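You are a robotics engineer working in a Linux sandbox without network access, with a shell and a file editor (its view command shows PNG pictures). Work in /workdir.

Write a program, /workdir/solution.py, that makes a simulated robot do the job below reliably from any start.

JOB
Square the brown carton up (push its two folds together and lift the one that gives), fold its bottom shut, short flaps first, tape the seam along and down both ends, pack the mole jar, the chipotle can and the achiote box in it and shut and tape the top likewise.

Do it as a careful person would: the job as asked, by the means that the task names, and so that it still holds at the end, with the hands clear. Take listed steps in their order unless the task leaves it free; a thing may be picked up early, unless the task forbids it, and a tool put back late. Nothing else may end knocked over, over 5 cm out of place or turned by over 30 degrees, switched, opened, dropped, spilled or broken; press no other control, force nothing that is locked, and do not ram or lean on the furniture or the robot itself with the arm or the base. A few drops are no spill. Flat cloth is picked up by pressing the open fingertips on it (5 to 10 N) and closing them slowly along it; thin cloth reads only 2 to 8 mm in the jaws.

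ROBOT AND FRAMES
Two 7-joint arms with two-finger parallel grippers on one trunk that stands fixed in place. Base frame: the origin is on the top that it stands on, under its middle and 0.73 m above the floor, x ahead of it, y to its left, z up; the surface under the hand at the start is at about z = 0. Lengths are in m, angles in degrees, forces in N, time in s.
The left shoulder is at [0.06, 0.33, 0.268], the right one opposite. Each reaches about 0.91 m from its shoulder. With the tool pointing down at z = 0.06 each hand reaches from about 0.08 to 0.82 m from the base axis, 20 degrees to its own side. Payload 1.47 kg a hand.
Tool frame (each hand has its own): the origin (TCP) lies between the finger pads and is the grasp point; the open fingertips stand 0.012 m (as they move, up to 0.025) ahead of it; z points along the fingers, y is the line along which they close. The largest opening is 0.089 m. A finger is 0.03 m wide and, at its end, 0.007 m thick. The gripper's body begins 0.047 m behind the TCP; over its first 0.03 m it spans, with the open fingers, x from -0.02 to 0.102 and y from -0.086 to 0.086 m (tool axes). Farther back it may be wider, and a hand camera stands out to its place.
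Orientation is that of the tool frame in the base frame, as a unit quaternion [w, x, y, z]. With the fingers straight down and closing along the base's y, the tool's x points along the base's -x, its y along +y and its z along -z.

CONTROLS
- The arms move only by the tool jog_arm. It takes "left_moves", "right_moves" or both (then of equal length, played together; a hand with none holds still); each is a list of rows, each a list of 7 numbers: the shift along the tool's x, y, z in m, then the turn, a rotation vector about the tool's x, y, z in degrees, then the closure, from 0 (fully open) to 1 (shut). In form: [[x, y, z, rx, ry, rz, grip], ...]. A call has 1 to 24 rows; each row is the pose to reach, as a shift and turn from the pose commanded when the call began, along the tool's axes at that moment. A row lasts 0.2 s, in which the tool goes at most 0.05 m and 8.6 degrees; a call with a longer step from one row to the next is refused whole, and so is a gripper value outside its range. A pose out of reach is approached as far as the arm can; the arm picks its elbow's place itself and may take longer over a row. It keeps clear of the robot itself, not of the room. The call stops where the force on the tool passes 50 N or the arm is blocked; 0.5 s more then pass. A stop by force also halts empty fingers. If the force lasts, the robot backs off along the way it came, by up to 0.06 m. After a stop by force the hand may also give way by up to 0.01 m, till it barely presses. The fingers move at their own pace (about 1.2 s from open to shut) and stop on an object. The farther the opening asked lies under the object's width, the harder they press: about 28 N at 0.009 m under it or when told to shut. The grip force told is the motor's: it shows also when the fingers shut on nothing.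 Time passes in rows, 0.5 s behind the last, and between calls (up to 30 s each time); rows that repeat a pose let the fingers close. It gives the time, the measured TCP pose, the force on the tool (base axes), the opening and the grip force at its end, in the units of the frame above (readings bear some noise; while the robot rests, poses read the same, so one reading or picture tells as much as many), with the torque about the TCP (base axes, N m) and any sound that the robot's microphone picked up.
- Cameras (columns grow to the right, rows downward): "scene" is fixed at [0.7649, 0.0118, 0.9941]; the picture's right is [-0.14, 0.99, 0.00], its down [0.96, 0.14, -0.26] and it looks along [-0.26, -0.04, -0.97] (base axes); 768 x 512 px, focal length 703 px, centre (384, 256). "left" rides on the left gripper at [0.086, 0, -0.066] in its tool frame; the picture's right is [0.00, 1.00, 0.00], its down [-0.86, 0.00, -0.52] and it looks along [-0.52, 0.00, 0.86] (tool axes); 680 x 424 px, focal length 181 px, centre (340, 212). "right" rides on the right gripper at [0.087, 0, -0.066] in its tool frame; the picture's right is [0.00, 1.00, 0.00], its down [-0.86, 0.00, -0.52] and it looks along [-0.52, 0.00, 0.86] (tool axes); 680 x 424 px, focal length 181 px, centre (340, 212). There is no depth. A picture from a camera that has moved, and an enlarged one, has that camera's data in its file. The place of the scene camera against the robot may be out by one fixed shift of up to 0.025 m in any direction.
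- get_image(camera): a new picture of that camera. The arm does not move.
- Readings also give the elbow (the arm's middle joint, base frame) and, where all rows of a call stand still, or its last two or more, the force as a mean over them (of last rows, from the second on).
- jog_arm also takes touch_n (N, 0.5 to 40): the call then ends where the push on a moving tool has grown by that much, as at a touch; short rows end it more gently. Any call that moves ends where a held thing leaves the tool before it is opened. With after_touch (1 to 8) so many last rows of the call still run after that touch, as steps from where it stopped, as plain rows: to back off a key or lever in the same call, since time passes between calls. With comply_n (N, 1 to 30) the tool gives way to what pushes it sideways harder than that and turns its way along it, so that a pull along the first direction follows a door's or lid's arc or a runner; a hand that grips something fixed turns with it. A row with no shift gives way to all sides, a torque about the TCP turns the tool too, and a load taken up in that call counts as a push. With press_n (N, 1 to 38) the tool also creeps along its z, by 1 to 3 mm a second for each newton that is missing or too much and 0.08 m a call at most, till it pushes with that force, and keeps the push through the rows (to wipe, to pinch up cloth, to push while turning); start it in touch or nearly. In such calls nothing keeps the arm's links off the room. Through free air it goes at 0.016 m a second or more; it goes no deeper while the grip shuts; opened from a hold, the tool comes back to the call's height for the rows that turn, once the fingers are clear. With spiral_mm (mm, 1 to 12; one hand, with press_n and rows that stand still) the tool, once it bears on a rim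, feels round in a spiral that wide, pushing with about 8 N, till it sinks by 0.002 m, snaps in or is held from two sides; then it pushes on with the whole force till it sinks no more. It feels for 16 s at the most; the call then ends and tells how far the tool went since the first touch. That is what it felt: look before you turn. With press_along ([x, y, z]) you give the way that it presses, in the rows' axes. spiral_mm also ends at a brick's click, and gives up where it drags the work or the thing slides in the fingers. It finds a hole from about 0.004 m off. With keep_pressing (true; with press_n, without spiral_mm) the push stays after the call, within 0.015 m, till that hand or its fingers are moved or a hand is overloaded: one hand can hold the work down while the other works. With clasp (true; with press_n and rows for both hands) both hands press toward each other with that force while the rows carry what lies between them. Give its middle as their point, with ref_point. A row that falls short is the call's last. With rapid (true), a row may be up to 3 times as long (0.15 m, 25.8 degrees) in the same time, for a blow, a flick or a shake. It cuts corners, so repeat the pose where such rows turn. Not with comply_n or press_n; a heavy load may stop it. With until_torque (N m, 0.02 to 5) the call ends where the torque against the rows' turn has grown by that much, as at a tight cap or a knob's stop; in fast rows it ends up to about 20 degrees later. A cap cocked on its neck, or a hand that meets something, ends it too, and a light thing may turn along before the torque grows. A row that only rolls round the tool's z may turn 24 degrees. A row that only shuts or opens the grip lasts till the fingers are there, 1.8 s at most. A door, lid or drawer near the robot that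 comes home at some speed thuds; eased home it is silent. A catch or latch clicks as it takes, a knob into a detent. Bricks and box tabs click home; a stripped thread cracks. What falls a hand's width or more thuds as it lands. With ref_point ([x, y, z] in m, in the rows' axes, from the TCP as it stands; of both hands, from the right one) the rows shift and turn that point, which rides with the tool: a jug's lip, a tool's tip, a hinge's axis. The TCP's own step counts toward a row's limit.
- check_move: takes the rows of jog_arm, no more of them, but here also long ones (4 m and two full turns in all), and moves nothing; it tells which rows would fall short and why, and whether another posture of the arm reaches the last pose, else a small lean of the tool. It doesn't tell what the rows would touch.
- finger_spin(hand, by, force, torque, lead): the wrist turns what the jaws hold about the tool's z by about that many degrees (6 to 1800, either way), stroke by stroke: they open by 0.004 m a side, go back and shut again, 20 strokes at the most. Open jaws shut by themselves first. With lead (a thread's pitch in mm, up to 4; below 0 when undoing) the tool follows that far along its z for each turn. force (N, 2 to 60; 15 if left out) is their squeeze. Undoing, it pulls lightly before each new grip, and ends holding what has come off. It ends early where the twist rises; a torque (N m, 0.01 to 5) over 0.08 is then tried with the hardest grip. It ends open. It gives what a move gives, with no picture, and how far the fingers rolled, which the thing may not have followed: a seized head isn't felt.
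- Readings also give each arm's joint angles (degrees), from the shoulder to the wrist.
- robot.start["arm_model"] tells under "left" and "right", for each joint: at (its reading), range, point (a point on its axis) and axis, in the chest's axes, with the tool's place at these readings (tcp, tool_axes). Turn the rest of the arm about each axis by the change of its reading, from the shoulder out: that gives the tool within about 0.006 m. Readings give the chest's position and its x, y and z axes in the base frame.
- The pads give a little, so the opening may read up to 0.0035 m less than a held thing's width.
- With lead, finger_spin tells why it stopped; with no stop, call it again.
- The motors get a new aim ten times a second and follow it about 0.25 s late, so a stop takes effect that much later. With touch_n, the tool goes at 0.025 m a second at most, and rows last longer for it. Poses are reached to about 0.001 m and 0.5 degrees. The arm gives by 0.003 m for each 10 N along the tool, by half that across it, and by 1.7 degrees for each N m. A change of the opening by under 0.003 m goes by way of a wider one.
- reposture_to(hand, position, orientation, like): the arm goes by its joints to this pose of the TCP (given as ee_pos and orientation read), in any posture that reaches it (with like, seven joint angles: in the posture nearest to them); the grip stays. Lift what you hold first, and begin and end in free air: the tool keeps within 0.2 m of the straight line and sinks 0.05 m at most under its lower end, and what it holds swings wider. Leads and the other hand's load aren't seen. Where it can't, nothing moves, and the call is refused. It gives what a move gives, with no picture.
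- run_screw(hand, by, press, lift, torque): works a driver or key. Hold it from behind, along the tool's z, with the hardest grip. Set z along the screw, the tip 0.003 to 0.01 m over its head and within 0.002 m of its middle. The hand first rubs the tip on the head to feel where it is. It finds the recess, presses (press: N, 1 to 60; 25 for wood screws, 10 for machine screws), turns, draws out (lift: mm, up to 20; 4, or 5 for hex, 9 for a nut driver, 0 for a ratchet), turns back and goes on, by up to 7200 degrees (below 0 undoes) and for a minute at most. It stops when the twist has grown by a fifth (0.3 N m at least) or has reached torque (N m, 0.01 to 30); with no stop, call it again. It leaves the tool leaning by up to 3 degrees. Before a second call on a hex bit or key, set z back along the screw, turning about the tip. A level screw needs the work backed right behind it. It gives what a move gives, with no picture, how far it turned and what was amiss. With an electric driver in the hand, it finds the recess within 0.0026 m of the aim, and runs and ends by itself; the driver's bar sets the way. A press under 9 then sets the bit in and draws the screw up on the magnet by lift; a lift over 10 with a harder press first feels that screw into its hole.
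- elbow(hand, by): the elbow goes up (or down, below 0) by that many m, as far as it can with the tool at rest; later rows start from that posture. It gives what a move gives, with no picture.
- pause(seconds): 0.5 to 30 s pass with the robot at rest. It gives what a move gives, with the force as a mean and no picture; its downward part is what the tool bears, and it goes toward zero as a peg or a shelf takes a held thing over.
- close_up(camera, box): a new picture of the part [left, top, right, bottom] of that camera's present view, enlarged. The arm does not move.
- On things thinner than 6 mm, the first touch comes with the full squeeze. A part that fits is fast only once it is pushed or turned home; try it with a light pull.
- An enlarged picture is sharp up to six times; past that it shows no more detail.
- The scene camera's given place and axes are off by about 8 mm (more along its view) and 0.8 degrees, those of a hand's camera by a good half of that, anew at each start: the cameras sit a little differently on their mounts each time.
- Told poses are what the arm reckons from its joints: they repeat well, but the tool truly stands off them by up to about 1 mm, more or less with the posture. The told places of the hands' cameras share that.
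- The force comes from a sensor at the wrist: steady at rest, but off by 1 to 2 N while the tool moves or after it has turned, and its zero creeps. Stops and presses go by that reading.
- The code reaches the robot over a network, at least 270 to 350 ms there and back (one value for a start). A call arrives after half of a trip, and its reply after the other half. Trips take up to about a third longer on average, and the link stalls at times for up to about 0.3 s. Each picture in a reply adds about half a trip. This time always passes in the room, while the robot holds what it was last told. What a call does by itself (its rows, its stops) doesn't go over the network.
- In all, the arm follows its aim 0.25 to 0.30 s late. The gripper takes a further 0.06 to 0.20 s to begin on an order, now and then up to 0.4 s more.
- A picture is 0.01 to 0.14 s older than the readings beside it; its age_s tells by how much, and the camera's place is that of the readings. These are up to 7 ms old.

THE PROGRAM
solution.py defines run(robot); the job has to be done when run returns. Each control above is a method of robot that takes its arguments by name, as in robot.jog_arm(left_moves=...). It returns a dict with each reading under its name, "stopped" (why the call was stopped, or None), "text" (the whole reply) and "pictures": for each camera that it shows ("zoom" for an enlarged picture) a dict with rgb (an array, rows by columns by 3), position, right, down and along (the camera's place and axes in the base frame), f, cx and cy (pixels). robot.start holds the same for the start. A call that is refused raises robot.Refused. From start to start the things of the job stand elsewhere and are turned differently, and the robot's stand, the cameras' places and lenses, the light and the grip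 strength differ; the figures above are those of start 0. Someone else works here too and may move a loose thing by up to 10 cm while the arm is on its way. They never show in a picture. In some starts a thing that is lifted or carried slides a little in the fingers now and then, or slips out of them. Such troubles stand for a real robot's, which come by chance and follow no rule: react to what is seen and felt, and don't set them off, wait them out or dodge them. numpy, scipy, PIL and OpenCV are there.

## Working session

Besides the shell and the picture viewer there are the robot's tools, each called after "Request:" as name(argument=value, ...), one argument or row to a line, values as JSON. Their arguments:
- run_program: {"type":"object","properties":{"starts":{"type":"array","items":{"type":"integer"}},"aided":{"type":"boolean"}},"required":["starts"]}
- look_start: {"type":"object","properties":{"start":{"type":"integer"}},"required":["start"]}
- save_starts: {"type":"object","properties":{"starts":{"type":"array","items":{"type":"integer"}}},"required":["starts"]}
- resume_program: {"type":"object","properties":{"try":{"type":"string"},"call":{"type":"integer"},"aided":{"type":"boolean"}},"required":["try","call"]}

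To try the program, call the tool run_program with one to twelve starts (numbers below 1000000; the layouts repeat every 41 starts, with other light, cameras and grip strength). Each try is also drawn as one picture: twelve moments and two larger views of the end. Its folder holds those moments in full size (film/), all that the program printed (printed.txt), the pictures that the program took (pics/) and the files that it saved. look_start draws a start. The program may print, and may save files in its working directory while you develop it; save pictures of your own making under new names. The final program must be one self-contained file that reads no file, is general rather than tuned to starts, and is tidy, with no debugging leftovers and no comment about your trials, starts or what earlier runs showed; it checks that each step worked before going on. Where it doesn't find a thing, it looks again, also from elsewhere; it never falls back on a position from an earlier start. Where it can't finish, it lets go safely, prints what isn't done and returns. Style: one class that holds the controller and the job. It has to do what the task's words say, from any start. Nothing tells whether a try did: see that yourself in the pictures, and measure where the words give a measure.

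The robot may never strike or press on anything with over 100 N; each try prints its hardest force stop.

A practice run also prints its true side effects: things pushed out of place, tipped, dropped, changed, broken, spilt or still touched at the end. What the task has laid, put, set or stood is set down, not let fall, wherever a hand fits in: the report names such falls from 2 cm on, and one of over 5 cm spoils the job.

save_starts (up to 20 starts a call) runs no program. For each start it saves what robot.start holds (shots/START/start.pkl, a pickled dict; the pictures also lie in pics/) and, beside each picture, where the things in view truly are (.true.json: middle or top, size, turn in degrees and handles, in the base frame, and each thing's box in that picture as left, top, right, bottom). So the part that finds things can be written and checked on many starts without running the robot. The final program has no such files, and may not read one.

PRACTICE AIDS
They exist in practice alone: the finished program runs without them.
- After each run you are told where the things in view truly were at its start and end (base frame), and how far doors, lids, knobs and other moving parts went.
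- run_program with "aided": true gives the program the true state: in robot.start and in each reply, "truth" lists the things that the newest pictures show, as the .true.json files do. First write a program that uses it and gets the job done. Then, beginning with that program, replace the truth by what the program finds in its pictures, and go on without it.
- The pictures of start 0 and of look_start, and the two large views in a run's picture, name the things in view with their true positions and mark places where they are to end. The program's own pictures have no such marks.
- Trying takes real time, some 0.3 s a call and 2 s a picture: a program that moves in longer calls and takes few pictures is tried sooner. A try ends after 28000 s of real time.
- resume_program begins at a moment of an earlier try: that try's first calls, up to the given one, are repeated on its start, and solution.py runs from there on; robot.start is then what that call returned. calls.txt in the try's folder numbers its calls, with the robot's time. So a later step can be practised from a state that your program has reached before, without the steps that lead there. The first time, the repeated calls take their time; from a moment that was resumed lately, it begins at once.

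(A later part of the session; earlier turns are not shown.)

```bash
cd /workdir && cp -r src src_046 && python3 - <<'E'
import sys; sys.path.insert(0,'dev')
from ed import *
sub('c_motion',
'''        return np.vstack([hand_balls(grip), *(LOADS[self.held[hand]] if hand in self.held else ())])
''','''        load = np.reshape(LOADS.get(self.held.get(hand), ()), (-1, 4))
        if hand == "right":
            load[:, :3] = load[:, :3] @ rot(Y, self.gun_tilt).T
        return np.vstack([hand_balls(grip), load])
''',
'''                if free(tree[-1][0], q):
                    tree.append''','''                if q[3] > 35 and free(tree[-1][0], q):
                    tree.append''',
'''        if depth >= 3 or (bulge < 0.12 and p[:, 2].min() > min(p[0, 2], p[-1, 2]) - 0.03):
''','''        short = np.ptp(way, axis=0).max() < (45 if hand in self.held else 100)
        if depth >= 3 or (short and bulge < 0.12 and p[:, 2].min() > min(p[0, 2], p[-1, 2]) - 0.03):
''')
sub('e_job',
'''        """Grips a thing. way(pose, option) gives the grasp and the poses that the arm should be able to go on to."""''',
'''        """Grips a thing and gives the option that suits.

        way(pose, option) gives the grasp and the poses that the arm should be able to go on to."""''',
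'''        low = self.approach(name, steps, options, ("scene", hand))[0][1]
''','''        (_, low, *_), option = self.approach(name, steps, options, ("scene", hand))
''',
'''        del self.things[name]

    def put_back''','''        del self.things[name]
        return option

    def put_back''',
'''    def gun_grasp(pose, _=None):
        return [(placed(vec(GUN_GRIP, 0, 0.037), pose), frame(-UP, -axes_of(pose)[1]), 0.35)]
''','''    def gun_grasp(pose, tilt):
        return [(placed(vec(GUN_GRIP, 0, 0.037), pose), frame(-UP, -axes_of(pose)[1]) @ rot(Y, -tilt), 0.35)]
''',
'''place + axes @ vec(0.07, 0, -0.009))''','''place + axes @ rot(Y, self.gun_tilt) @ vec(0.07, 0, -0.009))''',
'''        self.gun_tilt = 0.0
        self.take("right", "tape gun", self.gun_grasp)
''','''        self.gun_tilt = self.take("right", "tape gun", self.gun_grasp, (0, -6, -12))
''',
'''        self.gun_tilt = tilt
''','''        self.gun_tilt += tilt
''')
sub('c_motion','''# how far the gun has tilted in the fingers''','''# how far the gun is tilted in the fingers''')
E
grep -n "gun_tilt" src/*.py; cat dev/mock.py | head -60
```

```text
src/c_motion.py:19:        self.gun_tilt = 0.0  # how far the gun is tilted in the fingers
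src/c_motion.py:44:            load[:, :3] = load[:, :3] @ rot(Y, self.gun_tilt).T
src/e_job.py:375:        u, v = view.project(place + axes @ rot(Y, self.gun_tilt) @ vec(0.07, 0, -0.009))[0].astype(int)
src/e_job.py:380:        self.gun_tilt = self.take("right", "tape gun", self.gun_grasp, (0, -6, -12))
src/e_job.py:388:        self.gun_tilt += tilt
src/e_job.py:394:        return middle + along_seam * along + (self.deck() + height) * UP - R @ ROLLER, R @ rot(Y, -self.gun_tilt), 1.0
"""Kinematic stand-in for the robot (no contacts). python3 dev/mock.py START [run call]"""
import sys,pickle,runpy,os,numpy as np
sys.path.insert(0,'/workdir/dev'); sys.path.insert(0,'/workdir')
from scipy.spatial.transform import Rotation as Rot
import lib
class Mock:
    class Refused(Exception): pass
    def __init__(s,ns,start,reply=None):
        s.start=pickle.load(open(f'/workdir/shots/{start}/start.pkl','rb')); s.ns=ns
        if reply: s.start.update({k:v for k,v in reply.items() if k!='truth'})
        H=('left','right'); s.arm={h:ns['Arm'](s.start['arm_model'][h],np.array([0,0,.268])) for h in H}
        s.q={h:np.array([s.start[h+'_joint angles']]) for h in H}; s.g={h:0 for h in H}; s.t=0
        s.cmd={h:[x[0] for x in s.arm[h].pose(s.q[h])] for h in H}; s.start.update(s.rep())
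    def rep(s,stopped=None):
        o=dict(stopped=stopped,text='',time=s.t,pictures=s.start['pictures'])
        for h in s.q:
            p,R=s.arm[h].pose(s.q[h]); o[h+'_ee_pos']=p[0].tolist(); o[h+'_orientation']=np.roll(Rot.from_matrix(R[0]).as_quat(),1).tolist()
            o[h+'_joint angles']=s.q[h][0].tolist(); o[h+'_wrist_force']=[0,0,0.]; o[h+'_torque']=[0,0,0.]; o[h+'_gripper_width']=.0888*(1-s.g[h]); o[h+'_gripper_force']=0
        return o
    def jog_arm(s,**k):
        for h in s.q:
            p0,R0=s.cmd[h]
            for r in k.get(h+'_moves',[]):
                p=p0+R0@r[:3]; R=R0@Rot.from_rotvec(r[3:6],degrees=True).as_matrix()
                s.q[h]=s.arm[h].solve(s.q[h],p,R,6)[0]; s.cmd[h]=p,R; s.g[h]=r[6]
        s.t+=1; return s.rep()
    def reposture_to(s,hand,position,orientation,like):
        s.q[hand]=np.array([like]); s.cmd[hand]=[x[0] for x in s.arm[hand].pose(s.q[hand])]; return s.rep()
    def pause(s,**k): return s.rep()
    get_image=close_up=pause
if __name__=='__main__':
    os.makedirs('/tmp/mock',exist_ok=True); os.chdir('/tmp/mock')
    ns=runpy.run_path('/workdir/solution.py'); rep=None
    if len(sys.argv)>2: rep=pickle.load(open('/workdir/runs/%s/state_%s.pkl'%tuple(sys.argv[2:4]),'rb'))['_reply']
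    ns['run'](Mock(ns,int(sys.argv[1]),rep))
```

```bash
cd /workdir && sed -i "s/o.setdefault('tape gun',vec(.5,-.47,180))/o.setdefault('tape gun',vec(*{30:(.812,-.444,186),16:(.71,-.364,185),18:(.688,-.432,170),7:(.713,-.509,161),8:(.649,-.47,160),4:(.636,-.414,196),5:(.676,-.427,157)}.get(s,(o['carton'][0]+.08,-.46,180))))/" dev/dry.py && timeout 550 python3 dev/dry.py 12,16,30,7 && ./go.sh 0 99
```

```text
12: cpu 25 spot [ 0.543 -0.061]
   [6] no glide right
   [8] no glide right
   [10] reach 0.39 left leaflet gap 0.038 ball 16 slack 13 haste 26 [-67 17 96 139 12 23 132]
   [17] no glide right
   [19] no glide right; no glide right
16: cpu 50 spot [0.554 0.003]
   [6] no glide right
   [8] no glide right
   [17] no glide right
   [19] no glide right
30: cpu 27
   [1] astray right [ 0.025 -0.001 0.015] [-15.746 61.491 27.215 22.317 0.286 106.669 75.664] spot [ 0.615 -0.06 ]
   [4] reach 0.4 left carton gap 0.025 ball 17 slack 16 haste 6 [ 34 21 -1 103 -7 38 159]; reach 0.4 right carton gap 0.025 ball 17 slack 35 haste 7 [ 7 30 10 65 13 78 69]
   [7] reach 0.17 left leaflet gap 0.013 ball 14 slack 8 haste 22 [-154 -47 167 68 49 54 33]; reach -0.12 left room gap 0.002 ball 6 slack 0 haste 20 [-155 -42 175 75 43 48 37]; TROUBLE the left arm has no room to work ['turn_round', 'set_for', 'swivel', 'carry', 'approach', 'reach']
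7: cpu 21 spot [0.556 0 ]
   [6] no glide right
   [8] no glide right
   [17] no glide right
   [19] no glide right
```

Request:
run_program(
  starts=[12,16,30],
  aided=true,
)

```text
start 12: the program ran to its end; ended at 1250 s after 663 calls; force stops 0; side effects: none; picture: runs/047_start12/film.png
truly, at the start (base frame, m): mole jar middle [0.586, 0.229, 0.038], turned -76.0 degrees; brown carton inside top [0.685, -0.178, 0.089], turned 76.0 degrees; chipotle can middle [0.491, 0.223, 0.027], turned -94.0 degrees; achiote box middle [0.397, 0.217, 0.019], turned -82.0 degrees; carton leaflet middle [0.271, -0.177, 0.133], turned 89.0 degrees; aluminum tray middle [0.491, 0.223, 0.007], turned -86.0 degrees; brown carton left top flap middle [0.545, -0.178, 0.009], turned to 0.0 degrees (shut 90.0, open 0.0); brown carton front top flap middle [0.55, -0.143, 0.002], turned to 0.0 degrees (shut 90.0, open 0.0); brown carton left wall middle [0.633, -0.201, 0.009], turned to 2.0 degrees (shut 90.0, open 0.0); dial middle [0.46, 0.56, 0.218], turned to 0.0 degrees (shut 0.0, open 355.0); brown carton right top flap middle [0.605, 0.054, 0.005], turned to -0.0 degrees (shut 90.0, open 0.0); kitchen timer middle [0.46, 0.56, 0.187], turned 80.0 degrees; brown carton back top flap middle [0.592, 0.021, 0.012], turned to 0.0 degrees (shut 90.0, open 0.0); red tape gun middle [0.619, -0.48, 0.029], turned 159.0 degrees; brown carton left bottom flap middle [0.72, -0.223, 0.009], turned to 0.0 degrees (shut 90.0, open 0.0); brown carton front bottom flap middle [0.732, -0.19, 0.002], turned to 0.0 degrees (shut 90.0, open 0.0)
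truly, at the end (base frame, m): brown carton middle [0.53, -0.061, 0.052], turned 108.0 degrees; brown carton right top flap middle [0.589, 0.044, 0.098], turned to 91.0 degrees (shut 90.0, open 0.0); brown carton right wall middle [0.575, 0.085, 0.052], turned to 88.0 degrees (shut 90.0, open 0.0); brown carton front top flap middle [0.571, -0.048, 0.103], turned to 90.1 degrees (shut 90.0, open 0.0); brown carton back top flap middle [0.652, -0.016, 0.103], turned to 90.0 degrees (shut 90.0, open 0.0); aluminum tray middle [0.491, 0.223, 0.007], turned -86.0 degrees; brown carton left top flap middle [0.634, -0.107, 0.099], turned to 90.4 degrees (shut 90.0, open 0.0); brown carton left wall middle [0.649, -0.148, 0.052], turned to 88.0 degrees (shut 90.0, open 0.0); red tape gun middle [0.621, -0.496, 0.029], turned 160.0 degrees; brown carton back wall middle [0.693, -0.002, 0.052], turned to 92.0 degrees (shut 90.0, open 0.0); carton leaflet middle [0.271, -0.177, 0.133], turned 89.0 degrees
truly, parts that move: brown carton left top flap turns from 90 (shut) to 0 (open) degrees: 0 at the start, 0 to 148.8 on the way, 90.4 at the end; brown carton front top flap turns from 90 (shut) to 0 (open) degrees: 0 at the start, -0.1 to 90.1 on the way, 90.1 at the end; brown carton left wall turns from 90 (shut) to 0 (open) degrees: 2 at the start, 2 to 135.1 on the way, 88 at the end; dial turns from 0 (shut) to 355 (open) degrees: 0 at the start, 0 to 0 on the way, 0 at the end; brown carton right top flap turns from 90 (shut) to 0 (open) degrees: -0 at the start, -0 to 149.5 on the way, 91 at the end; brown carton back top flap turns from 90 (shut) to 0 (open) degrees: 0 at the start, -1.4 to 90.3 on the way, 90 at the end; brown carton left bottom flap turns from 90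 (shut) to 0 (open) degrees: 0 at the start, 0 to 151 on the way, 89.7 at the end; brown carton front bottom flap turns from 90 (shut) to 0 (open) degrees: 0 at the start, 0 to 90.1 on the way, 90 at the end
last step 20

start 16: the program ran to its end; ended at 1113 s after 604 calls; force stops 0; side effects: none; picture: runs/047_start16/film.png
truly, at the start (base frame, m): mole jar middle [0.7, 0.314, 0.038], turned -69.0 degrees; brown carton inside top [0.633, -0.122, 0.089], turned 83.0 degrees; chipotle can middle [0.607, 0.297, 0.027], turned -87.0 degrees; achiote box middle [0.513, 0.279, 0.019], turned -75.0 degrees; kitchen scale tare button middle [0.282, 0.631, 0.189], slid to -0.0 (shut 0.0, open 0.002); dial middle [0.46, 0.56, 0.218], turned to 0.0 degrees (shut 0.0, open 355.0); kitchen timer middle [0.46, 0.56, 0.187], turned 80.0 degrees; kitchen scale middle [0.2, 0.57, 0.179], turned 94.0 degrees; white plate middle [0.435, 0.8, 0.18], turned 90.0 degrees; carton leaflet middle [0.265, 0.002, 0.133], turned 76.0 degrees; brown carton left top flap middle [0.495, -0.141, 0.009], turned to 0.0 degrees (shut 90.0, open 0.0); brown carton front top flap middle [0.496, -0.106, 0.002], turned to 0.0 degrees (shut 90.0, open 0.0); brown carton left wall middle [0.585, -0.152, 0.009], turned to 2.0 degrees (shut 90.0, open 0.0); brown carton back top flap middle [0.516, 0.063, 0.012], turned to 0.0 degrees (shut 90.0, open 0.0); brown carton right top flap middle [0.524, 0.098, 0.005], turned to -0.0 degrees (shut 90.0, open 0.0); brown carton back wall middle [0.609, 0.052, 0.012], turned to 178.0 degrees (shut 90.0, open 0.0)
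truly, at the end (base frame, m): brown carton middle [0.638, 0.051, 0.052], turned -62.0 degrees; mole jar middle [0.609, 0.031, 0.038], turned -51.0 degrees; chipotle can middle [0.513, -0.018, 0.027], turned -55.0 degrees; achiote box middle [0.556, 0.012, 0.021], turned -62.0 degrees; brown carton left top flap middle [0.527, 0.077, 0.099], turned to 90.8 degrees (shut 90.0, open 0.0); dial middle [0.46, 0.56, 0.218], turned to 0.0 degrees (shut 0.0, open 355.0); brown carton front top flap middle [0.608, 0.034, 0.129], turned to 53.4 degrees (shut 90.0, open 0.0); brown carton left wall middle [0.505, 0.114, 0.052], turned to 88.1 degrees (shut 90.0, open 0.0); kitchen timer middle [0.46, 0.56, 0.187], turned 80.0 degrees; brown carton back top flap middle [0.519, -0.02, 0.129], turned to 53.4 degrees (shut 90.0, open 0.0); aluminum tray middle [0.607, 0.297, 0.007], turned -79.0 degrees; red tape gun middle [0.714, -0.413, 0.027], turned 171.0 degrees; brown carton left bottom flap middle [0.527, 0.077, 0.005], turned to 89.7 degrees (shut 90.0, open 0.0); brown carton right top flap middle [0.6, -0.063, 0.098], turned to 91.0 degrees (shut 90.0, open 0.0); brown carton back wall middle [0.488, -0.036, 0.052], turned to 91.9 degrees (shut 90.0, open 0.0)
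truly, parts that move: kitchen scale tare button slides from 0 (shut) to 2 (open) mm: -0 at the start, -0 to -0 on the way, -0 at the end; dial turns from 0 (shut) to 355 (open) degrees: 0 at the start, 0 to 0 on the way, 0 at the end; brown carton left top flap turns from 90 (shut) to 0 (open) degrees: 0 at the start, 0 to 149 on the way, 90.8 at the end; brown carton front top flap turns from 90 (shut) to 0 (open) degrees: 0 at the start, -0.7 to 90.3 on the way, 53.4 at the end; brown carton left wall turns from 90 (shut) to 0 (open) degrees: 2 at the start, 2 to 135.1 on the way, 88.1 at the end; brown carton back top flap turns from 90 (shut) to 0 (open) degrees: 0 at the start, -1.4 to 90.3 on the way, 53.4 at the end; brown carton right top flap turns from 90 (shut) to 0 (open) degrees: -0 at the start, -0 to 149.3 on the way, 91 at the end; brown carton back wall turns from 90 (shut) to 0 (open) degrees: 178 at the start, 45 to 178 on the way, 91.9 at the end
[17] call 539: the tape gun has slipped from the fingers (take_gun>reach>swing>check_held)
[17] call 557: the tape gun is not to be seen as it should be (take_gun>take>approach>find)
[17] call 571: the tape gun is not to be seen as it should be (take_gun>take>approach>find)
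[17] call 585: the tape gun is not to be seen as it should be (take_gun>take>approach>find)
[17] call 599: the tape gun is not to be seen as it should be (take_gun>take>approach>find)
last step 17

start 30: the program ran to its end; ended at 1159 s after 599 calls; force stops 1, the hardest at 51 N; side effects: none; picture: runs/047_start30/film.png
truly, at the start (base frame, m): mole jar middle [0.611, 0.219, 0.038], turned 88.0 degrees; brown carton inside top [0.735, -0.2, 0.089], turned 98.0 degrees; chipotle can middle [0.704, 0.199, 0.027], turned 70.0 degrees; achiote box middle [0.797, 0.179, 0.019], turned 82.0 degrees; kitchen scale tare button middle [0.382, 0.631, 0.189], slid to -0.0 (shut 0.0, open 0.002); kitchen scale middle [0.3, 0.57, 0.179], turned 94.0 degrees; dial middle [0.56, 0.56, 0.218], turned to 0.0 degrees (shut 0.0, open 355.0); kitchen timer middle [0.56, 0.56, 0.187], turned 80.0 degrees; carton leaflet middle [0.383, -0.134, 0.133], turned 100.0 degrees; white plate middle [0.535, 0.8, 0.18], turned 90.0 degrees; brown carton back top flap middle [0.573, -0.053, 0.012], turned to 0.0 degrees (shut 90.0, open 0.0); brown carton front top flap middle [0.598, -0.221, 0.002], turned to 0.0 degrees (shut 90.0, open 0.0)
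truly, at the end (base frame, m): brown carton middle [0.761, -0.076, 0.052], turned -63.0 degrees; dial middle [0.56, 0.56, 0.218], turned to 0.0 degrees (shut 0.0, open 355.0); red tape gun middle [0.72, -0.47, 0.029], turned -174.0 degrees; kitchen timer middle [0.56, 0.56, 0.187], turned 80.0 degrees; brown carton right top flap middle [0.719, -0.189, 0.099], turned to 90.5 degrees (shut 90.0, open 0.0); aluminum tray middle [0.704, 0.199, 0.007], turned 78.0 degrees; brown carton back top flap middle [0.648, -0.141, 0.103], turned to 90.3 degrees (shut 90.0, open 0.0); brown carton right wall middle [0.74, -0.227, 0.052], turned to 87.9 degrees (shut 90.0, open 0.0); brown carton left top flap middle [0.651, -0.047, 0.099], turned to 90.5 degrees (shut 90.0, open 0.0); brown carton back wall middle [0.609, -0.16, 0.052], turned to 92.1 degrees (shut 90.0, open 0.0); brown carton left wall middle [0.63, -0.01, 0.052], turned to 87.9 degrees (shut 90.0, open 0.0); brown carton front top flap middle [0.723, -0.096, 0.103], turned to 90.2 degrees (shut 90.0, open 0.0)
truly, parts that move: kitchen scale tare button slides from 0 (shut) to 2 (open) mm: -0 at the start, -0 to -0 on the way, -0 at the end; dial turns from 0 (shut) to 355 (open) degrees: 0 at the start, 0 to 0 on the way, 0 at the end; brown carton back top flap turns from 90 (shut) to 0 (open) degrees: 0 at the start, -1.7 to 90.3 on the way, 90.3 at the end; brown carton front top flap turns from 90 (shut) to 0 (open) degrees: 0 at the start, -0.2 to 90.2 on the way, 90.2 at the end; brown carton left top flap turns from 90 (shut) to 0 (open) degrees: 0 at the start, 0 to 148.6 on the way, 90.5 at the end; brown carton left wall turns from 90 (shut) to 0 (open) degrees: 2 at the start, 2 to 132.9 on the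 way, 87.9 at the end; brown carton right top flap turns from 90 (shut) to 0 (open) degrees: -0 at the start, -0 to 148.6 on the way, 90.5 at the end; brown carton back wall turns from 90 (shut) to 0 (open) degrees: 178 at the start, 47.1 to 178 on the way, 92.1 at the end
[7] call 206: the left arm has no room to work (set_for>swivel>carry>approach>reach)
[18] call 596: the left arm has no room to work (set_for>swivel>carry>approach>reach)
[18] call 596: the left arm has no room to work (set_for>swivel>carry>approach>reach)
[18] call 596: the left arm has no room to work (set_for>swivel>carry>approach>reach)
[18] call 596: the left arm has no room to work (set_for>swivel>carry>approach>reach)
[18] call 596: the left arm has no room to work (set_for>swivel>carry>approach>reach)
last step 18
```

```bash
cd /workdir && python3 dev/inhand.py 047_start12 047_start16 047_start30; grep -n "handle\|^tape\|swing\|refused" runs/047_start1[26]/out.txt | cut -c1-150; ls runs/047_start16/pics | grep -E "^5[3-6].*png" | tr '\n' ' '; python3 dev/gunlog.py 047_start16 528 541
```

```text
047_start12 15 holds: slide jar call 399 +4s [ -4.   0. -27.]; slide can call 399 +4s [ -4.   0. -27.]; slide jar call 411 +2s [-19.  -1.   4.]; slide can call 411 +2s [-19.  -1.   4.]; slide jar call 415 +2s [-19.  -1.   5.]; slide can call 415 +2s [-19.  -1.   5.]
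047_start16 17 holds: slide jar call 419 +4s [ -4.  -0. -27.]; slide can call 419 +4s [ -4.  -0. -26.]; slide jar call 431 +2s [-15.  -1.   4.]; slide can call 431 +2s [-15.  -1.   4.]; slide jar call 435 +2s [-15.  -2.   4.]; slide can call 435 +2s [-15.  -2.   4.]; slide jar call 439 +2s [-10.  -2.   2.]; slide can call 439 +2s [-11.  -2.   2.]; moved gun call 539 by [-0.014 -0.013 -0.007] hand 0.38 off
047_start30 14 holds: slide jar call 456 +3s [ -3.   0. -16.]; slide can call 456 +3s [ -3.   0. -16.]; slide jar call 468 +2s [-20.   1.   4.]; slide can call 468 +2s [-20.   1.   4.]; slide jar call 472 +2s [-20.   0.   5.]; slide can call 472 +2s [-20.   0.   5.]
runs/047_start12/out.txt:4:swing left [ 18.   2.   3. 112.  -0.  65.  21.] [ 26.7   2.2  -6.2 112.3   0.2  65.5  20.8] None
runs/047_start12/out.txt:47:handle -1.5
runs/047_start12/out.txt:54:tape [48 44 44 59 64 62 58 57 53 52]
runs/047_start12/out.txt:66:swing left [ 34.  -2.   2. 124.  40.  23. 126.] [ 17.7  -2.6  17.5 124.4  41.1  23.5 125.2] None
runs/047_start12/out.txt:69:handle -1.6
runs/047_start12/out.txt:76:tape [53 43 49 57 67 66 63 60 58 51]
runs/047_start12/out.txt:134:handle -1.3
runs/047_start12/out.txt:142:tape [50 43 51 50 59 62 65 66 67 67]
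runs/047_start12/out.txt:157:handle -1.5
runs/047_start12/out.txt:165:tape [53 48 49 51 61 65 65 67 71 68]
runs/047_start16/out.txt:4:swing left [ 19.   2.   2. 113.  -0.  65.  21.] [ -4.    1.8  25.  113.1  -0.7  65.1  21.2] None
runs/047_start16/out.txt:43:handle -0.9
runs/047_start16/out.txt:52:tape [49 52 58 47 52 56 60 63 67 67]
runs/047_start16/out.txt:64:swing left [  0.   1.  19. 116.  48.  50.  92.] [ -9.2   1.4  28.7 115.5  47.6  50.3  92.9] None
runs/047_start16/out.txt:68:handle -0.8
runs/047_start16/out.txt:77:tape [52 55 61 49 54 58 60 64 66 69]
runs/047_start16/out.txt:140:TROUBLE 539 take_gun>reach>swing>check_held
runs/047_start16/out.txt:141:swing right [ -5.  24.  14. 114.  -9.  -5.  41.] [-18.2  23.5  20.9 130.  -30.9 -62.   14.7] stopped (right hand): the he
533_scene.png 534_left.png 535_right.png 539_scene.png 547_scene.png 550_scene.png 551_left.png 552_right.png 555_scene.png 556_right.png 560_right.png 529 jog ['r'] [0.6633, -0.3746, 0.1275] [-0.1, -0.1, 0.2] 0.0581 [-45.  13.  98.] [48. -4. 98.] 0
530 jog ['r'] [0.6634, -0.374, 0.0371] [0.2, -0.1, 0.4] 0.0581 [-45.  14.   8.] [48. -3.  8.] 0
531 jog ['r'] [0.6633, -0.3737, 0.0374] [-1.6, 0.7, 1.5] 0.022 [-46.  17.   8.] [48. -0.  8.] 0
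533 jog ['r'] [0.6636, -0.374, 0.137] [0.0, -0.1, -3.9] 0.022 [-45.  17.   8.] [49. -0.  8.] 0
534 rep [] [0.7248, -0.3815, 0.1636] [0.0, -0.3, -4.1] 0.022 [-45.  17.   8.] [48. -1.  8.] 0
535 rep [] [0.7558, -0.3452, 0.2261] [-0.3, -0.4, -4.2] 0.022 [-45.  17.   8.] [48. -0.  9.] 0
536 rep [] [0.7389, -0.2751, 0.3073] [-0.4, -0.1, -4.3] 0.022 [-45.  17.   8.] [49. -0.  9.] 0
537 rep [] [0.66, -0.1964, 0.3899] [-0.7, -0.4, -3.8] 0.022 [-48.  17.   9.] [46. -0.  8.] 0
538 rep [] [0.6602, -0.1958, 0.3299] [-0.5, -0.5, -0.2] 0.004 [-263.  251.  -39.] [-257.  324.   22.] 0
539 pau [] [0.6602, -0.196, 0.3295] [-0.4, -0.5, 0.1] 0.0 [-269.  257.  -57.] [-267.  328.    7.] 0
540 rep [] [0.6601, -0.196, 0.3296] [-0.3, -0.4, 0.0] 0.0 [-269.  257.  -57.] [-267.  328.    6.] 0
```

```bash
cd /workdir && cat mont.py | head -20; python3 mont.py 2 700 runs/047_start16/pics/{555_scene,556_right}.png $(ls runs/047_start16/pics/*_right.png | tail -2)
```

```text
import sys
from PIL import Image,ImageDraw
def mont(files,cols,w,out='/tmp/m.png'):
    ims=[Image.open(f).convert('RGB') for f in files]
    h=int(w*2/3); rows=(len(ims)+cols-1)//cols
    W=Image.new('RGB',(cols*w,rows*h))
    for i,(im,f) in enumerate(zip(ims,files)):
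        s=min(w/im.width,h/im.height); im=im.resize((int(im.width*s),int(im.height*s)),Image.LANCZOS)
        ImageDraw.Draw(im).text((3,3),f.split('/')[-1],fill=(255,255,0))
        W.paste(im,((i%cols)*w,(i//cols)*h))
    W.save(out)
if __name__=='__main__': mont(sys.argv[3:],int(sys.argv[1]),int(sys.argv[2]))
```

View /tmp/m.png

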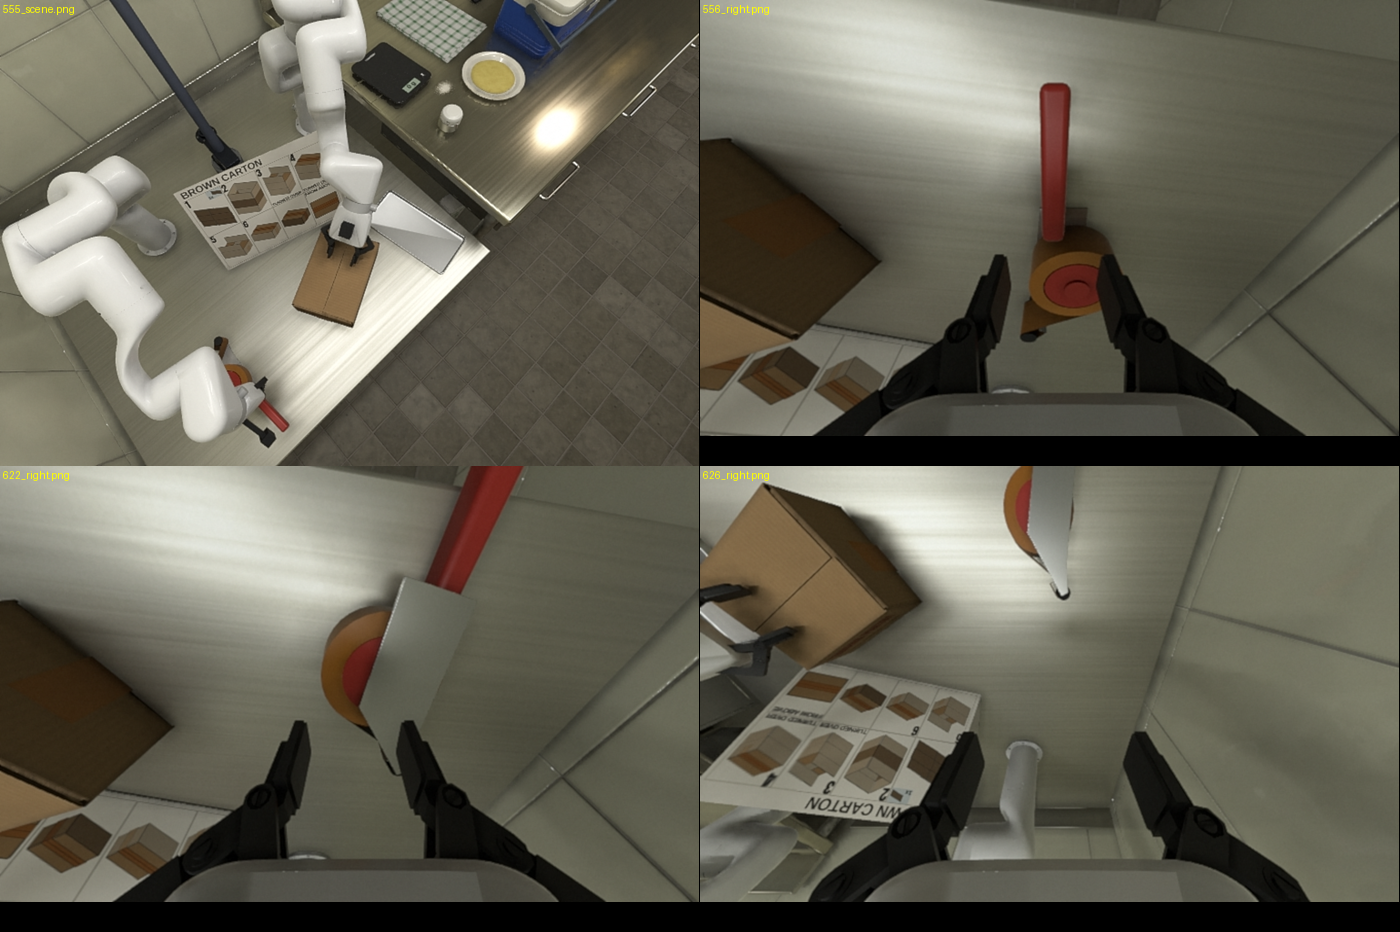

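```bash
cd /workdir
python3 - <<'E'
import sys,json; sys.path.insert(0,'dev')
from lib import *
import cv2
L=readlog('runs/047_start16')
for k in (528,590,598):
    for j in range(k,k+5):
        t=[t for t in L[j][2].get('truth',[]) if 'gun' in t['name']]
        if t: print(j,t[0]); g=t[0]; break
c=json.load(open('runs/047_start16/pics/622_right.json')); print(c.keys())
im=cv2.imread('runs/047_start16/pics/622_right.png')
h=np.array(g['handles'][0]); a=np.radians(g['yaw']); e=V(np.cos(a),np.sin(a),0); n=V(-np.sin(a),np.cos(a),0)
out=[]
for z in (.056,.045):
    E,N=np.meshgrid(np.arange(-.1,.28,.0004),np.arange(.08,-.1,-.0004))
    P=h*(1,1,0)+E[...,None]*e+N[...,None]*n+V(0,0,z)-c['position']
    d=P@np.array([c['right'],c['down'],c['along']]).T
    o=cv2.remap(im,np.float32(c['cx']+c['f']*d[...,0]/d[...,2]),np.float32(c['cy']+c['f']*d[...,1]/d[...,2]),cv2.INTER_LINEAR)
    for x in np.arange(-.1,.28,.05): cv2.line(o,(int((x+.1)/.0004),0),(int((x+.1)/.0004),999),(0,255,0),1); cv2.putText(o,'%.2f'%x,(int((x+.1)/.0004),12),0,.4,(0,255,255))
    for y in (-.05,0,.05): cv2.line(o,(0,int((.08-y)/.0004)),(999,int((.08-y)/.0004)),(0,255,0),1)
    out.append(o)
cv2.imwrite('/tmp/m.png',out[0])
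E
```

```text
528 {'name': 'red tape gun', 'centre': [0.62, -0.393, 0.029], 'size': [0.307, 0.125, 0.058], 'yaw': -174.0, 'tilt': 0, 'foot_top_z': [0.0, 0.058], 'handles': [[0.711, -0.365, 0.029]]}
590 {'name': 'red tape gun', 'centre': [0.714, -0.413, 0.027], 'size': [0.307, 0.125, 0.058], 'yaw': 171.0, 'tilt': 175, 'foot_top_z': [-0.016, 0.07], 'handles': [[0.803, -0.445, 0.019]]}
598 {'name': 'red tape gun', 'centre': [0.714, -0.413, 0.027], 'size': [0.307, 0.125, 0.058], 'yaw': 171.0, 'tilt': 175, 'foot_top_z': [-0.016, 0.07], 'handles': [[0.803, -0.445, 0.019]]}
dict_keys(['position', 'right', 'down', 'along', 'f', 'cx', 'cy', 'age_s'])
```

View /tmp/m.png

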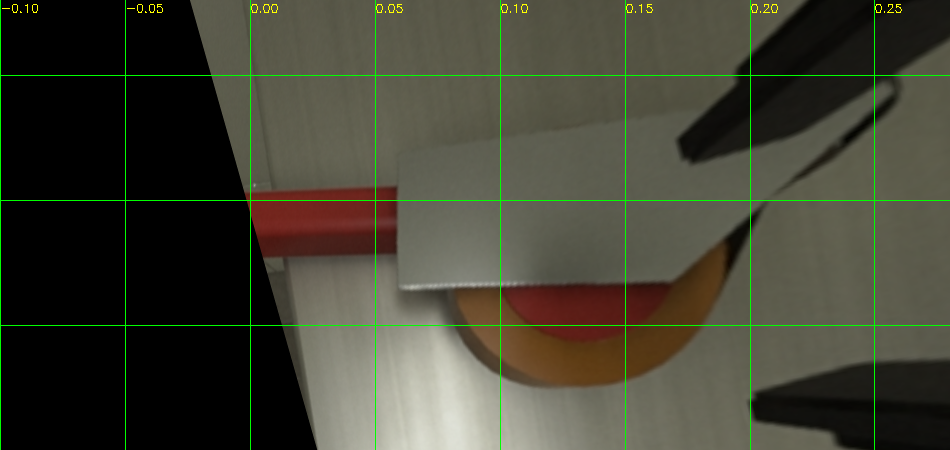

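```bash
cd /workdir && cat > dev/exp_flip.py <<'E'
def gun(s):
    for cam in ('scene','right','left'):
        for t in s.robot.get_image(camera=cam).get('truth',[]):
            if 'gun' in t['name']: return t
def tell(s,tag):
    g=gun(s); p,R=s.measured('right')
    if not g: return say(tag,'unseen')
    say(tag,'tilt',g['tilt'],'yaw',g['yaw'],'h',g['handles'][0],'rel',np.round(1e3*R.T@(g['handles'][0]-p)),'w',s.width('right'),s.reply['right_gripper_force'],'F',s.force('right'),'T',s.reply['right_torque'])
    return g
def run(robot):
    s=Dev(robot,('047_start16',17)); s.step=17
    s.aim['right']=(*s.measured('right'),1.0); s.grip('right',.35)
    g=tell(s,'start'); pose=vec(*g['handles'][0][:2],g['yaw']); s.things.pop('tape gun')
    low=moved(s.gun_grasp(pose,-12)[0],-.005*UP)
    s.reach([{'right':moved(low,.09*UP)},{'right':low}]); s.go('right',low,step=.01); s.grip('right',1.0); tell(s,'grip')
    spot=vec(.58,-.44,180); low=moved(s.gun_grasp(spot,-12)[0],-.005*UP,1.0)
    s.shift('right',.03*UP,step=.01); s.go('right',moved(low,.03*UP),step=.02); s.go('right',low,step=.005,touch_n=8); s.grip('right',.35); s.shift('right',.06*UP)
    g=tell(s,'put'); pose=vec(*g['handles'][0][:2],g['yaw']); m,e,_=axes_of(pose)
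    nose=m+.24*e; L=.28
    def arc(th,lean,grip,nose=nose,dz=0): return nose-L*cos(th)*e+(L*sin(th)+.022*abs(cos(th))+dz)*UP, frame(-UP,-e)@rot(Y,lean), grip
    s.go('right',moved(arc(0,0,.35),.07*UP)); s.go('right',arc(0,0,.35,dz=.006),step=.01,touch_n=4); s.grip('right',1.0); tell(s,'end grip')
    for th in (15,30,50,70,90):
        s.go('right',arc(th,0,1.0),step=.012,touch_n=12); tell(s,'th %d'%th)
    s.shift('right',.03*UP)
    for w in (.018,.02,.021):
        s.grip('right',1-w/OPENING); tell(s,'w %.3f'%w)
E
python3 build.py dev/exp_flip.py
```

```text
(no output)
```

Request:
resume_program(
  try="047_start16",
  call=540,
  aided=true,
)

```text
start 16: the program ran to its end; ended at 1094 s after 36 calls; force stops 0; side effects: pantry box back top is still touched; pantry box front top is still touched; tape gun is still touched; picture: runs/048_start16/film.png
truly, at the start (base frame, m): mole jar middle [0.7, 0.314, 0.038], turned -69.0 degrees; brown carton inside top [0.633, -0.122, 0.089], turned 83.0 degrees; chipotle can middle [0.607, 0.297, 0.027], turned -87.0 degrees; achiote box middle [0.513, 0.279, 0.019], turned -75.0 degrees; kitchen scale tare button middle [0.282, 0.631, 0.189], slid to -0.0 (shut 0.0, open 0.002); dial middle [0.46, 0.56, 0.218], turned to 0.0 degrees (shut 0.0, open 355.0); kitchen timer middle [0.46, 0.56, 0.187], turned 80.0 degrees; kitchen scale middle [0.2, 0.57, 0.179], turned 94.0 degrees; white plate middle [0.435, 0.8, 0.18], turned 90.0 degrees; carton leaflet middle [0.265, 0.002, 0.133], turned 76.0 degrees; brown carton left top flap middle [0.495, -0.141, 0.009], turned to 0.0 degrees (shut 90.0, open 0.0); brown carton front top flap middle [0.496, -0.106, 0.002], turned to 0.0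 degrees (shut 90.0, open 0.0); brown carton left wall middle [0.585, -0.152, 0.009], turned to 2.0 degrees (shut 90.0, open 0.0); brown carton back top flap middle [0.516, 0.063, 0.012], turned to 0.0 degrees (shut 90.0, open 0.0); brown carton right top flap middle [0.524, 0.098, 0.005], turned to -0.0 degrees (shut 90.0, open 0.0); brown carton back wall middle [0.609, 0.052, 0.012], turned to 178.0 degrees (shut 90.0, open 0.0)
truly, at the end (base frame, m): brown carton middle [0.638, 0.051, 0.052], turned -62.0 degrees; brown carton inside top [0.562, 0.01, 0.008], turned -62.0 degrees; chipotle can middle [0.513, -0.019, 0.027], turned -55.0 degrees; achiote box middle [0.556, 0.012, 0.021], turned -62.0 degrees; brown carton left top flap middle [0.527, 0.077, 0.099], turned to 90.8 degrees (shut 90.0, open 0.0); brown carton front top flap middle [0.6, 0.03, 0.106], turned to 85.7 degrees (shut 90.0, open 0.0); brown carton back top flap middle [0.526, -0.016, 0.106], turned to 86.5 degrees (shut 90.0, open 0.0); brown carton left wall middle [0.505, 0.114, 0.052], turned to 88.1 degrees (shut 90.0, open 0.0); brown carton back wall middle [0.488, -0.036, 0.052], turned to 91.9 degrees (shut 90.0, open 0.0); brown carton right top flap middle [0.599, -0.063, 0.098], turned to 91.0 degrees (shut 90.0, open 0.0); brown carton left bottom flap middle [0.527, 0.077, 0.005], turned to 89.7 degrees (shut 90.0, open 0.0); brown carton back bottom flap middle [0.526, -0.016, 0.002], turned to 90.0 degrees (shut 90.0, open 0.0); red tape gun middle [0.302, -0.427, 0.153], turned -164.0 degrees; brown carton right wall middle [0.621, -0.1, 0.052], turned to 88.1 degrees (shut 90.0, open 0.0); carton leaflet middle [0.265, 0.002, 0.133], turned 76.0 degrees; aluminum tray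 middle [0.607, 0.297, 0.007], turned -79.0 degrees
truly, parts that move: kitchen scale tare button slides from 0 (shut) to 2 (open) mm: -0 at the start, -0 to -0 on the way, -0 at the end; dial turns from 0 (shut) to 355 (open) degrees: 0 at the start, 0 to 0 on the way, 0 at the end; brown carton left top flap turns from 90 (shut) to 0 (open) degrees: 0 at the start, 0 to 149 on the way, 90.8 at the end; brown carton front top flap turns from 90 (shut) to 0 (open) degrees: 0 at the start, -0.7 to 90.2 on the way, 85.7 at the end; brown carton left wall turns from 90 (shut) to 0 (open) degrees: 2 at the start, 2 to 135.1 on the way, 88.1 at the end; brown carton back top flap turns from 90 (shut) to 0 (open) degrees: 0 at the start, -1.4 to 90.3 on the way, 86.5 at the end; brown carton right top flap turns from 90 (shut) to 0 (open) degrees: -0 at the start, -0 to 149.3 on the way, 91 at the end; brown carton back wall turns from 90 (shut) to 0 (open) degrees: 178 at the start, 45 to 178 on the way, 91.9 at the end
start tilt 175 yaw 171.0 h [0.803, -0.445, 0.019] rel [-267.  328.    6.] w 0.0576 0.0 F [-0.39 -0.45  0.05] T [-0.11, -0.03, 0.02]
grip tilt 176 yaw 171.0 h [0.791, -0.443, 0.02] rel [29. -0. 19.] w 0.022 28.0 F [ 0.09 -0.38  0.11] T [-0.04, 0.01, 0.05]
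put tilt 176 yaw -180.0 h [0.568, -0.44, 0.021] rel [18.  1. 76.] w 0.0576 0.1 F [-0.2 -0.2  0.1] T [0.01, -0.03, 0.0]
end grip tilt 176 yaw -180.0 h [0.568, -0.439, 0.021] rel [-40.  -0.   7.] w 0.022 28.2 F [-0.04 -0.14  0.02] T [0.01, -0.01, 0.04]
th 15 tilt 168 yaw 180.0 h [0.557, -0.439, 0.075] rel [-43.  -0.  18.] w 0.022 27.2 F [ 0.2  0.  -3.5] T [-0.11, -0.46, 0.0]
th 30 tilt 154 yaw -180.0 h [0.529, -0.439, 0.129] rel [-42.  -0.  30.] w 0.022 28.0 F [-0.3 -0.1 -3.4] T [-0.09, -0.47, 0.03]
th 50 tilt 137 yaw -180.0 h [0.471, -0.439, 0.186] rel [-37.  -1.  42.] w 0.022 27.6 F [-0.1  0.1 -3.7] T [-0.11, -0.4, 0.0]
th 70 tilt 123 yaw -180.0 h [0.392, -0.44, 0.219] rel [-32.   0.  51.] w 0.022 27.9 F [ 0.1 -0.1 -4.1] T [-0.07, -0.37, 0.01]
th 90 tilt 120 yaw -180.0 h [0.297, -0.439, 0.227] rel [-31.   0.  52.] w 0.022 27.6 F [ 0.   0.  -4.2] T [-0.08, -0.37, 0.01]
w 0.018 tilt 97 yaw -175.0 h [0.311, -0.44, 0.247] rel [-17.   0.  62.] w 0.022 17.0 F [ 0.04  0.04 -4.14] T [-0.09, -0.13, -0.01]
w 0.020 tilt 97 yaw -174.0 h [0.312, -0.44, 0.247] rel [-16.   0.  61.] w 0.022 8.2 F [ 0.03  0.05 -3.83] T [-0.08, -0.12, 0.01]
w 0.021 tilt 96 yaw -164.0 h [0.312, -0.441, 0.246] rel [-16.   1.  62.] w 0.0224 3.9 F [ 0.    0.14 -0.74] T [-0.1, -0.06, 0.0]
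```

```bash
cd /workdir && python3 -c "
import pickle
d=pickle.load(open('shots/0/start.pkl','rb')); print(d['arm_model']['right']['range'],d['arm_model']['left']['range'])"; grep -n -B3 -A12 "== 7" runs/047_start30/out.txt | cut -c1-200; grep -n -A14 "== 18" runs/047_start30/out.txt | cut -c1-200; grep -n -B4 -A3 "halt.*force\|halt.*50" runs/047_start30/out.txt | cut -c1-200
```

```text
[[-175.0, 175.0], [-116.0, 118.0], [-175.0, 175.0], [-3.0, 181.0], [-175.0, 175.0], [-95.0, 178.0], [-175.0, 175.0]] [[-175.0, 175.0], [-116.0, 118.0], [-175.0, 175.0], [-3.0, 181.0], [-175.0, 175.0], [-95.0, 178.0], [-175.0, 175.0]]
55-roll [ 0.5 -0.6  7.2] 7
56- see carton 0.624 -0.146 124 q0.89 err -0 1 2.0
57-tape [41 46 46 76 70 67 66 65 64 60]
58:== 7 turn the carton round call 191 t=366
59-reach -0.0 left room gap 0.005 ball 6 slack 3 haste 19 [-157.  -63.  162.   33.   48.   69.   46.]
60- see carton 0.624 -0.145 122 q0.87 err 0 2 0.5
61-clasp [(32, 0), (10, 0)] 11.6
62-  carried 8.2 87.8 Bb=90 Fb=90 Lb=91 Rb=91 F [ 5.6  7.3 -0.7] [-4.8 -5.5  3.2]
63-reach -0.1 left room gap -0.000 ball 6 slack 12 haste 19 [ 97.  54. -68.  96.  26.  41. 163.]
64-Trying to turn the carton round: the left arm has no room to work.
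65-TROUBLE 206 set_for>swivel>carry>approach>reach
66-reach 0.19 left room gap 0.050 ball 6 slack 8 haste 17 [-157.  -57.  165.   38.   37.   79.   52.]
67- see carton 0.655 -0.140 46 q0.87 err 1 0 1.0
68-clasp [(20, 0), (20, 0)] 12.4
69-  carried 9.2 87.8 Bb=90 Fb=90 Rb=91 F [8.2 6.5 0.4] [-6.6 -4.7  3.5]
70- see carton 0.636 -0.083 -45 q0.90 err -0 3 0.7
160:== 18 turn the carton round call 596 t=1141
161-place 0.38 [  0.686  -0.118 -62.262]
162-reach -0.22 left leaflet gap -0.006 ball 14 slack 10 haste 30 [ 87.  51. -55. 116.   2.   1. 165.]
163-Trying to turn the carton round: the left arm has no room to work.
164-TROUBLE 596 set_for>swivel>carry>approach>reach
165-place 0.38 [  0.686  -0.118 -62.262]
166-reach -0.22 left leaflet gap -0.006 ball 14 slack 10 haste 30 [ 87.  51. -55. 116.   2.   1. 165.]
167-Trying to turn the carton round: the left arm has no room to work.
168-TROUBLE 596 set_for>swivel>carry>approach>reach
169-place 0.38 [  0.686  -0.118 -62.262]
170-reach -0.22 left leaflet gap -0.006 ball 14 slack 10 haste 30 [ 87.  51. -55. 116.   2.   1. 165.]
171-Trying to turn the carton round: the left arm has no room to work.
172-TROUBLE 596 set_for>swivel>carry>approach>reach
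173-place 0.38 [  0.686  -0.118 -62.262]
174-reach -0.22 left leaflet gap -0.006 ball 14 slack 10 haste 30 [ 87.  51. -55. 116.   2.   1. 165.]
18-  pushed 5.7  F [-3.8 18.8  0.3] [  4.2 -18.6   0. ]
19-  up 89.6  F [-0.1  1.6  1.9] [-0.1 -1.8 -1.5]
20-  press 92.3  F [-1.3  1.   5.1] [-0.2 -1.2 -1.7]
21-astray right [ 0.011 -0.038  0.136] [-12.9  73.7   9.   17.9  15.   99.3  66.3] 
22:halt in row 15 (left hand): the force on the tool passed its limit at 51 N (the readings are from
23-  bent 132.3  F [-2.   5.2  1.6] [ 0.9 -5.1 -0.2]
24-  back 91.3  F [1.2 0.2 4.2] [-0.4  0.2 -0.2]
25- see carton 0.676 -0.140 105 3.0 q0.92 err -0 -1 1.8
```

```bash
cd /workdir && cat > dev/exp_flip.py <<'E'
def gun(s):
    for cam in ('scene','right','left'):
        for t in s.robot.get_image(camera=cam).get('truth',[]):
            if 'gun' in t['name']: return t
def tell(s,tag):
    g=gun(s); p,R=s.measured('right')
    if not g: return say(tag,'unseen')
    say(tag,s.robot.n,'tilt',g['tilt'],'yaw',g['yaw'],'h',g['handles'][0],'c',g['centre'])
    return g
def tpose(g):
    return vec(*g['handles'][0][:2],g['yaw'])
def flip(s,g):
    s.things.pop('tape gun',None)
    low=moved(s.gun_grasp(tpose(g),-12)[0],-.005*UP)
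    s.reach([{'right':moved(low,.09*UP)},{'right':low}]); s.go('right',low,step=.01); s.grip('right',1.0)
    spot=vec(.58,-.44,180); low=moved(s.gun_grasp(spot,-12)[0],-.005*UP,1.0)
    s.shift('right',.03*UP,step=.01); s.go('right',moved(low,.03*UP),step=.02); s.go('right',low,step=.005,touch_n=8); s.grip('right',.35); s.shift('right',.06*UP)
    pose=tpose(gun(s))
    W=[(placed(vec(a-.03,n,z),pose),rot(UP,turn)@frame(-UP,-axes_of(pose)[1])@rot(Y,lean),1.0) for a,n,z,lean,turn in ((0,0,.027,0,0),(.05,0,.31,0,0),(.13,0,.33,60,12),(.16,0,.22,55,12),(.22,.015,.15,35,12),(.27,.03,.06,10,12),(.27,.03,.037,8,12))]
    s.go('right',moved(W[0],.07*UP,.35)); s.go('right',moved(W[0],0,.35),step=.01,touch_n=4); s.grip('right',1.0)
    s.go('right',*W[1:3],step=.02,turn=5); say(s.go('right',*W[3:],step=.01,touch_n=10),s.force('right')); tell(s,'down')
    s.grip('right',.35); s.shift('right',.1*UP); g=tell(s,'flipped'); s.note('tape gun',tpose(g)); return g
def run(robot):
    s=Dev(robot,('047_start16',17)); s.step=17
    s.aim['right']=(*s.measured('right'),1.0); s.grip('right',.35)
    g=tell(s,'start'); rng=np.random.default_rng(SEED)
    for k in range(8):
        if g['tilt']>150: g=flip(s,g)
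        if g['tilt']>20: break
        s.note('tape gun',tpose(g)); s.take_gun()
        wall=-END-ROLLER_RADIUS; w=[(wall-.03,.04),(wall-.011,-.03),(wall,.026),(.05,.08),(wall-.08,.06)][rng.integers(5)]
        s.go('right',s.roller_at(wall-.03,w[1]),s.roller_at(min(w[0],-.1),w[1]))
        s.grip('right',.35); s.call('pause',seconds=2); s.stand_back(); s.look(); g=tell(s,'drop %.2f %.2f:'%w)
        if not g or g['centre'][2]<0: break
E
(echo SEED=1; cat dev/exp_flip.py) > exp.py; python3 build.py exp.py
```

```text
(no output)
```

Request:
resume_program(
  try="047_start16",
  call=540,
  aided=true,
)

```text
start 16: the program ran to its end; ended at 1076 s after 24 calls; force stops 0; side effects: pantry box back top is still touched; pantry box front top is still touched; picture: runs/049_start16/film.png
truly, at the start (base frame, m): mole jar middle [0.7, 0.314, 0.038], turned -69.0 degrees; brown carton inside top [0.633, -0.122, 0.089], turned 83.0 degrees; chipotle can middle [0.607, 0.297, 0.027], turned -87.0 degrees; achiote box middle [0.513, 0.279, 0.019], turned -75.0 degrees; kitchen scale tare button middle [0.282, 0.631, 0.189], slid to -0.0 (shut 0.0, open 0.002); dial middle [0.46, 0.56, 0.218], turned to 0.0 degrees (shut 0.0, open 355.0); kitchen timer middle [0.46, 0.56, 0.187], turned 80.0 degrees; kitchen scale middle [0.2, 0.57, 0.179], turned 94.0 degrees; white plate middle [0.435, 0.8, 0.18], turned 90.0 degrees; carton leaflet middle [0.265, 0.002, 0.133], turned 76.0 degrees; brown carton left top flap middle [0.495, -0.141, 0.009], turned to 0.0 degrees (shut 90.0, open 0.0); brown carton front top flap middle [0.496, -0.106, 0.002], turned to 0.0 degrees (shut 90.0, open 0.0); brown carton left wall middle [0.585, -0.152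, 0.009], turned to 2.0 degrees (shut 90.0, open 0.0); brown carton back top flap middle [0.516, 0.063, 0.012], turned to 0.0 degrees (shut 90.0, open 0.0); brown carton right top flap middle [0.524, 0.098, 0.005], turned to -0.0 degrees (shut 90.0, open 0.0); brown carton back wall middle [0.609, 0.052, 0.012], turned to 178.0 degrees (shut 90.0, open 0.0)
truly, at the end (base frame, m): brown carton middle [0.638, 0.051, 0.052], turned -62.0 degrees; brown carton left top flap middle [0.527, 0.077, 0.099], turned to 90.8 degrees (shut 90.0, open 0.0); brown carton front top flap middle [0.6, 0.03, 0.103], turned to 90.3 degrees (shut 90.0, open 0.0); brown carton back top flap middle [0.526, -0.016, 0.103], turned to 90.3 degrees (shut 90.0, open 0.0); brown carton left wall middle [0.505, 0.114, 0.052], turned to 88.1 degrees (shut 90.0, open 0.0); brown carton back wall middle [0.488, -0.036, 0.052], turned to 91.9 degrees (shut 90.0, open 0.0); brown carton right top flap middle [0.599, -0.063, 0.098], turned to 91.0 degrees (shut 90.0, open 0.0); brown carton right wall middle [0.621, -0.1, 0.052], turned to 88.1 degrees (shut 90.0, open 0.0); carton leaflet middle [0.265, 0.002, 0.133], turned 76.0 degrees; aluminum tray middle [0.607, 0.297, 0.007], turned -79.0 degrees; red tape gun middle [0.32, -0.509, 0.049], turned 24.0 degrees
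truly, parts that move: kitchen scale tare button slides from 0 (shut) to 2 (open) mm: -0 at the start, -0 to -0 on the way, -0 at the end; dial turns from 0 (shut) to 355 (open) degrees: 0 at the start, 0 to 0 on the way, 0 at the end; brown carton left top flap turns from 90 (shut) to 0 (open) degrees: 0 at the start, 0 to 90.9 on the way, 90.8 at the end; brown carton front top flap turns from 90 (shut) to 0 (open) degrees: 0 at the start, 0 to 90.3 on the way, 90.3 at the end; brown carton left wall turns from 90 (shut) to 0 (open) degrees: 2 at the start, 2 to 88.1 on the way, 88.1 at the end; brown carton back top flap turns from 90 (shut) to 0 (open) degrees: 0 at the start, 0 to 90.3 on the way, 90.3 at the end; brown carton right top flap turns from 90 (shut) to 0 (open) degrees: -0 at the start, -0 to 91 on the way, 91 at the end; brown carton back wall turns from 90 (shut) to 0 (open) degrees: 178 at the start, 91.9 to 178 on the way, 91.9 at the end
start 521 tilt 175 yaw 171.0 h [0.803, -0.445, 0.019] c [0.714, -0.413, 0.027]
False [ 0.5  0.4 -1.1]
down 540 tilt 61 yaw 12.0 h [0.473, -0.434, 0.224] c [0.514, -0.407, 0.142]
flipped 543 tilt 90 yaw 24.0 h [0.235, -0.547, 0.032] c [0.32, -0.509, 0.049]
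```

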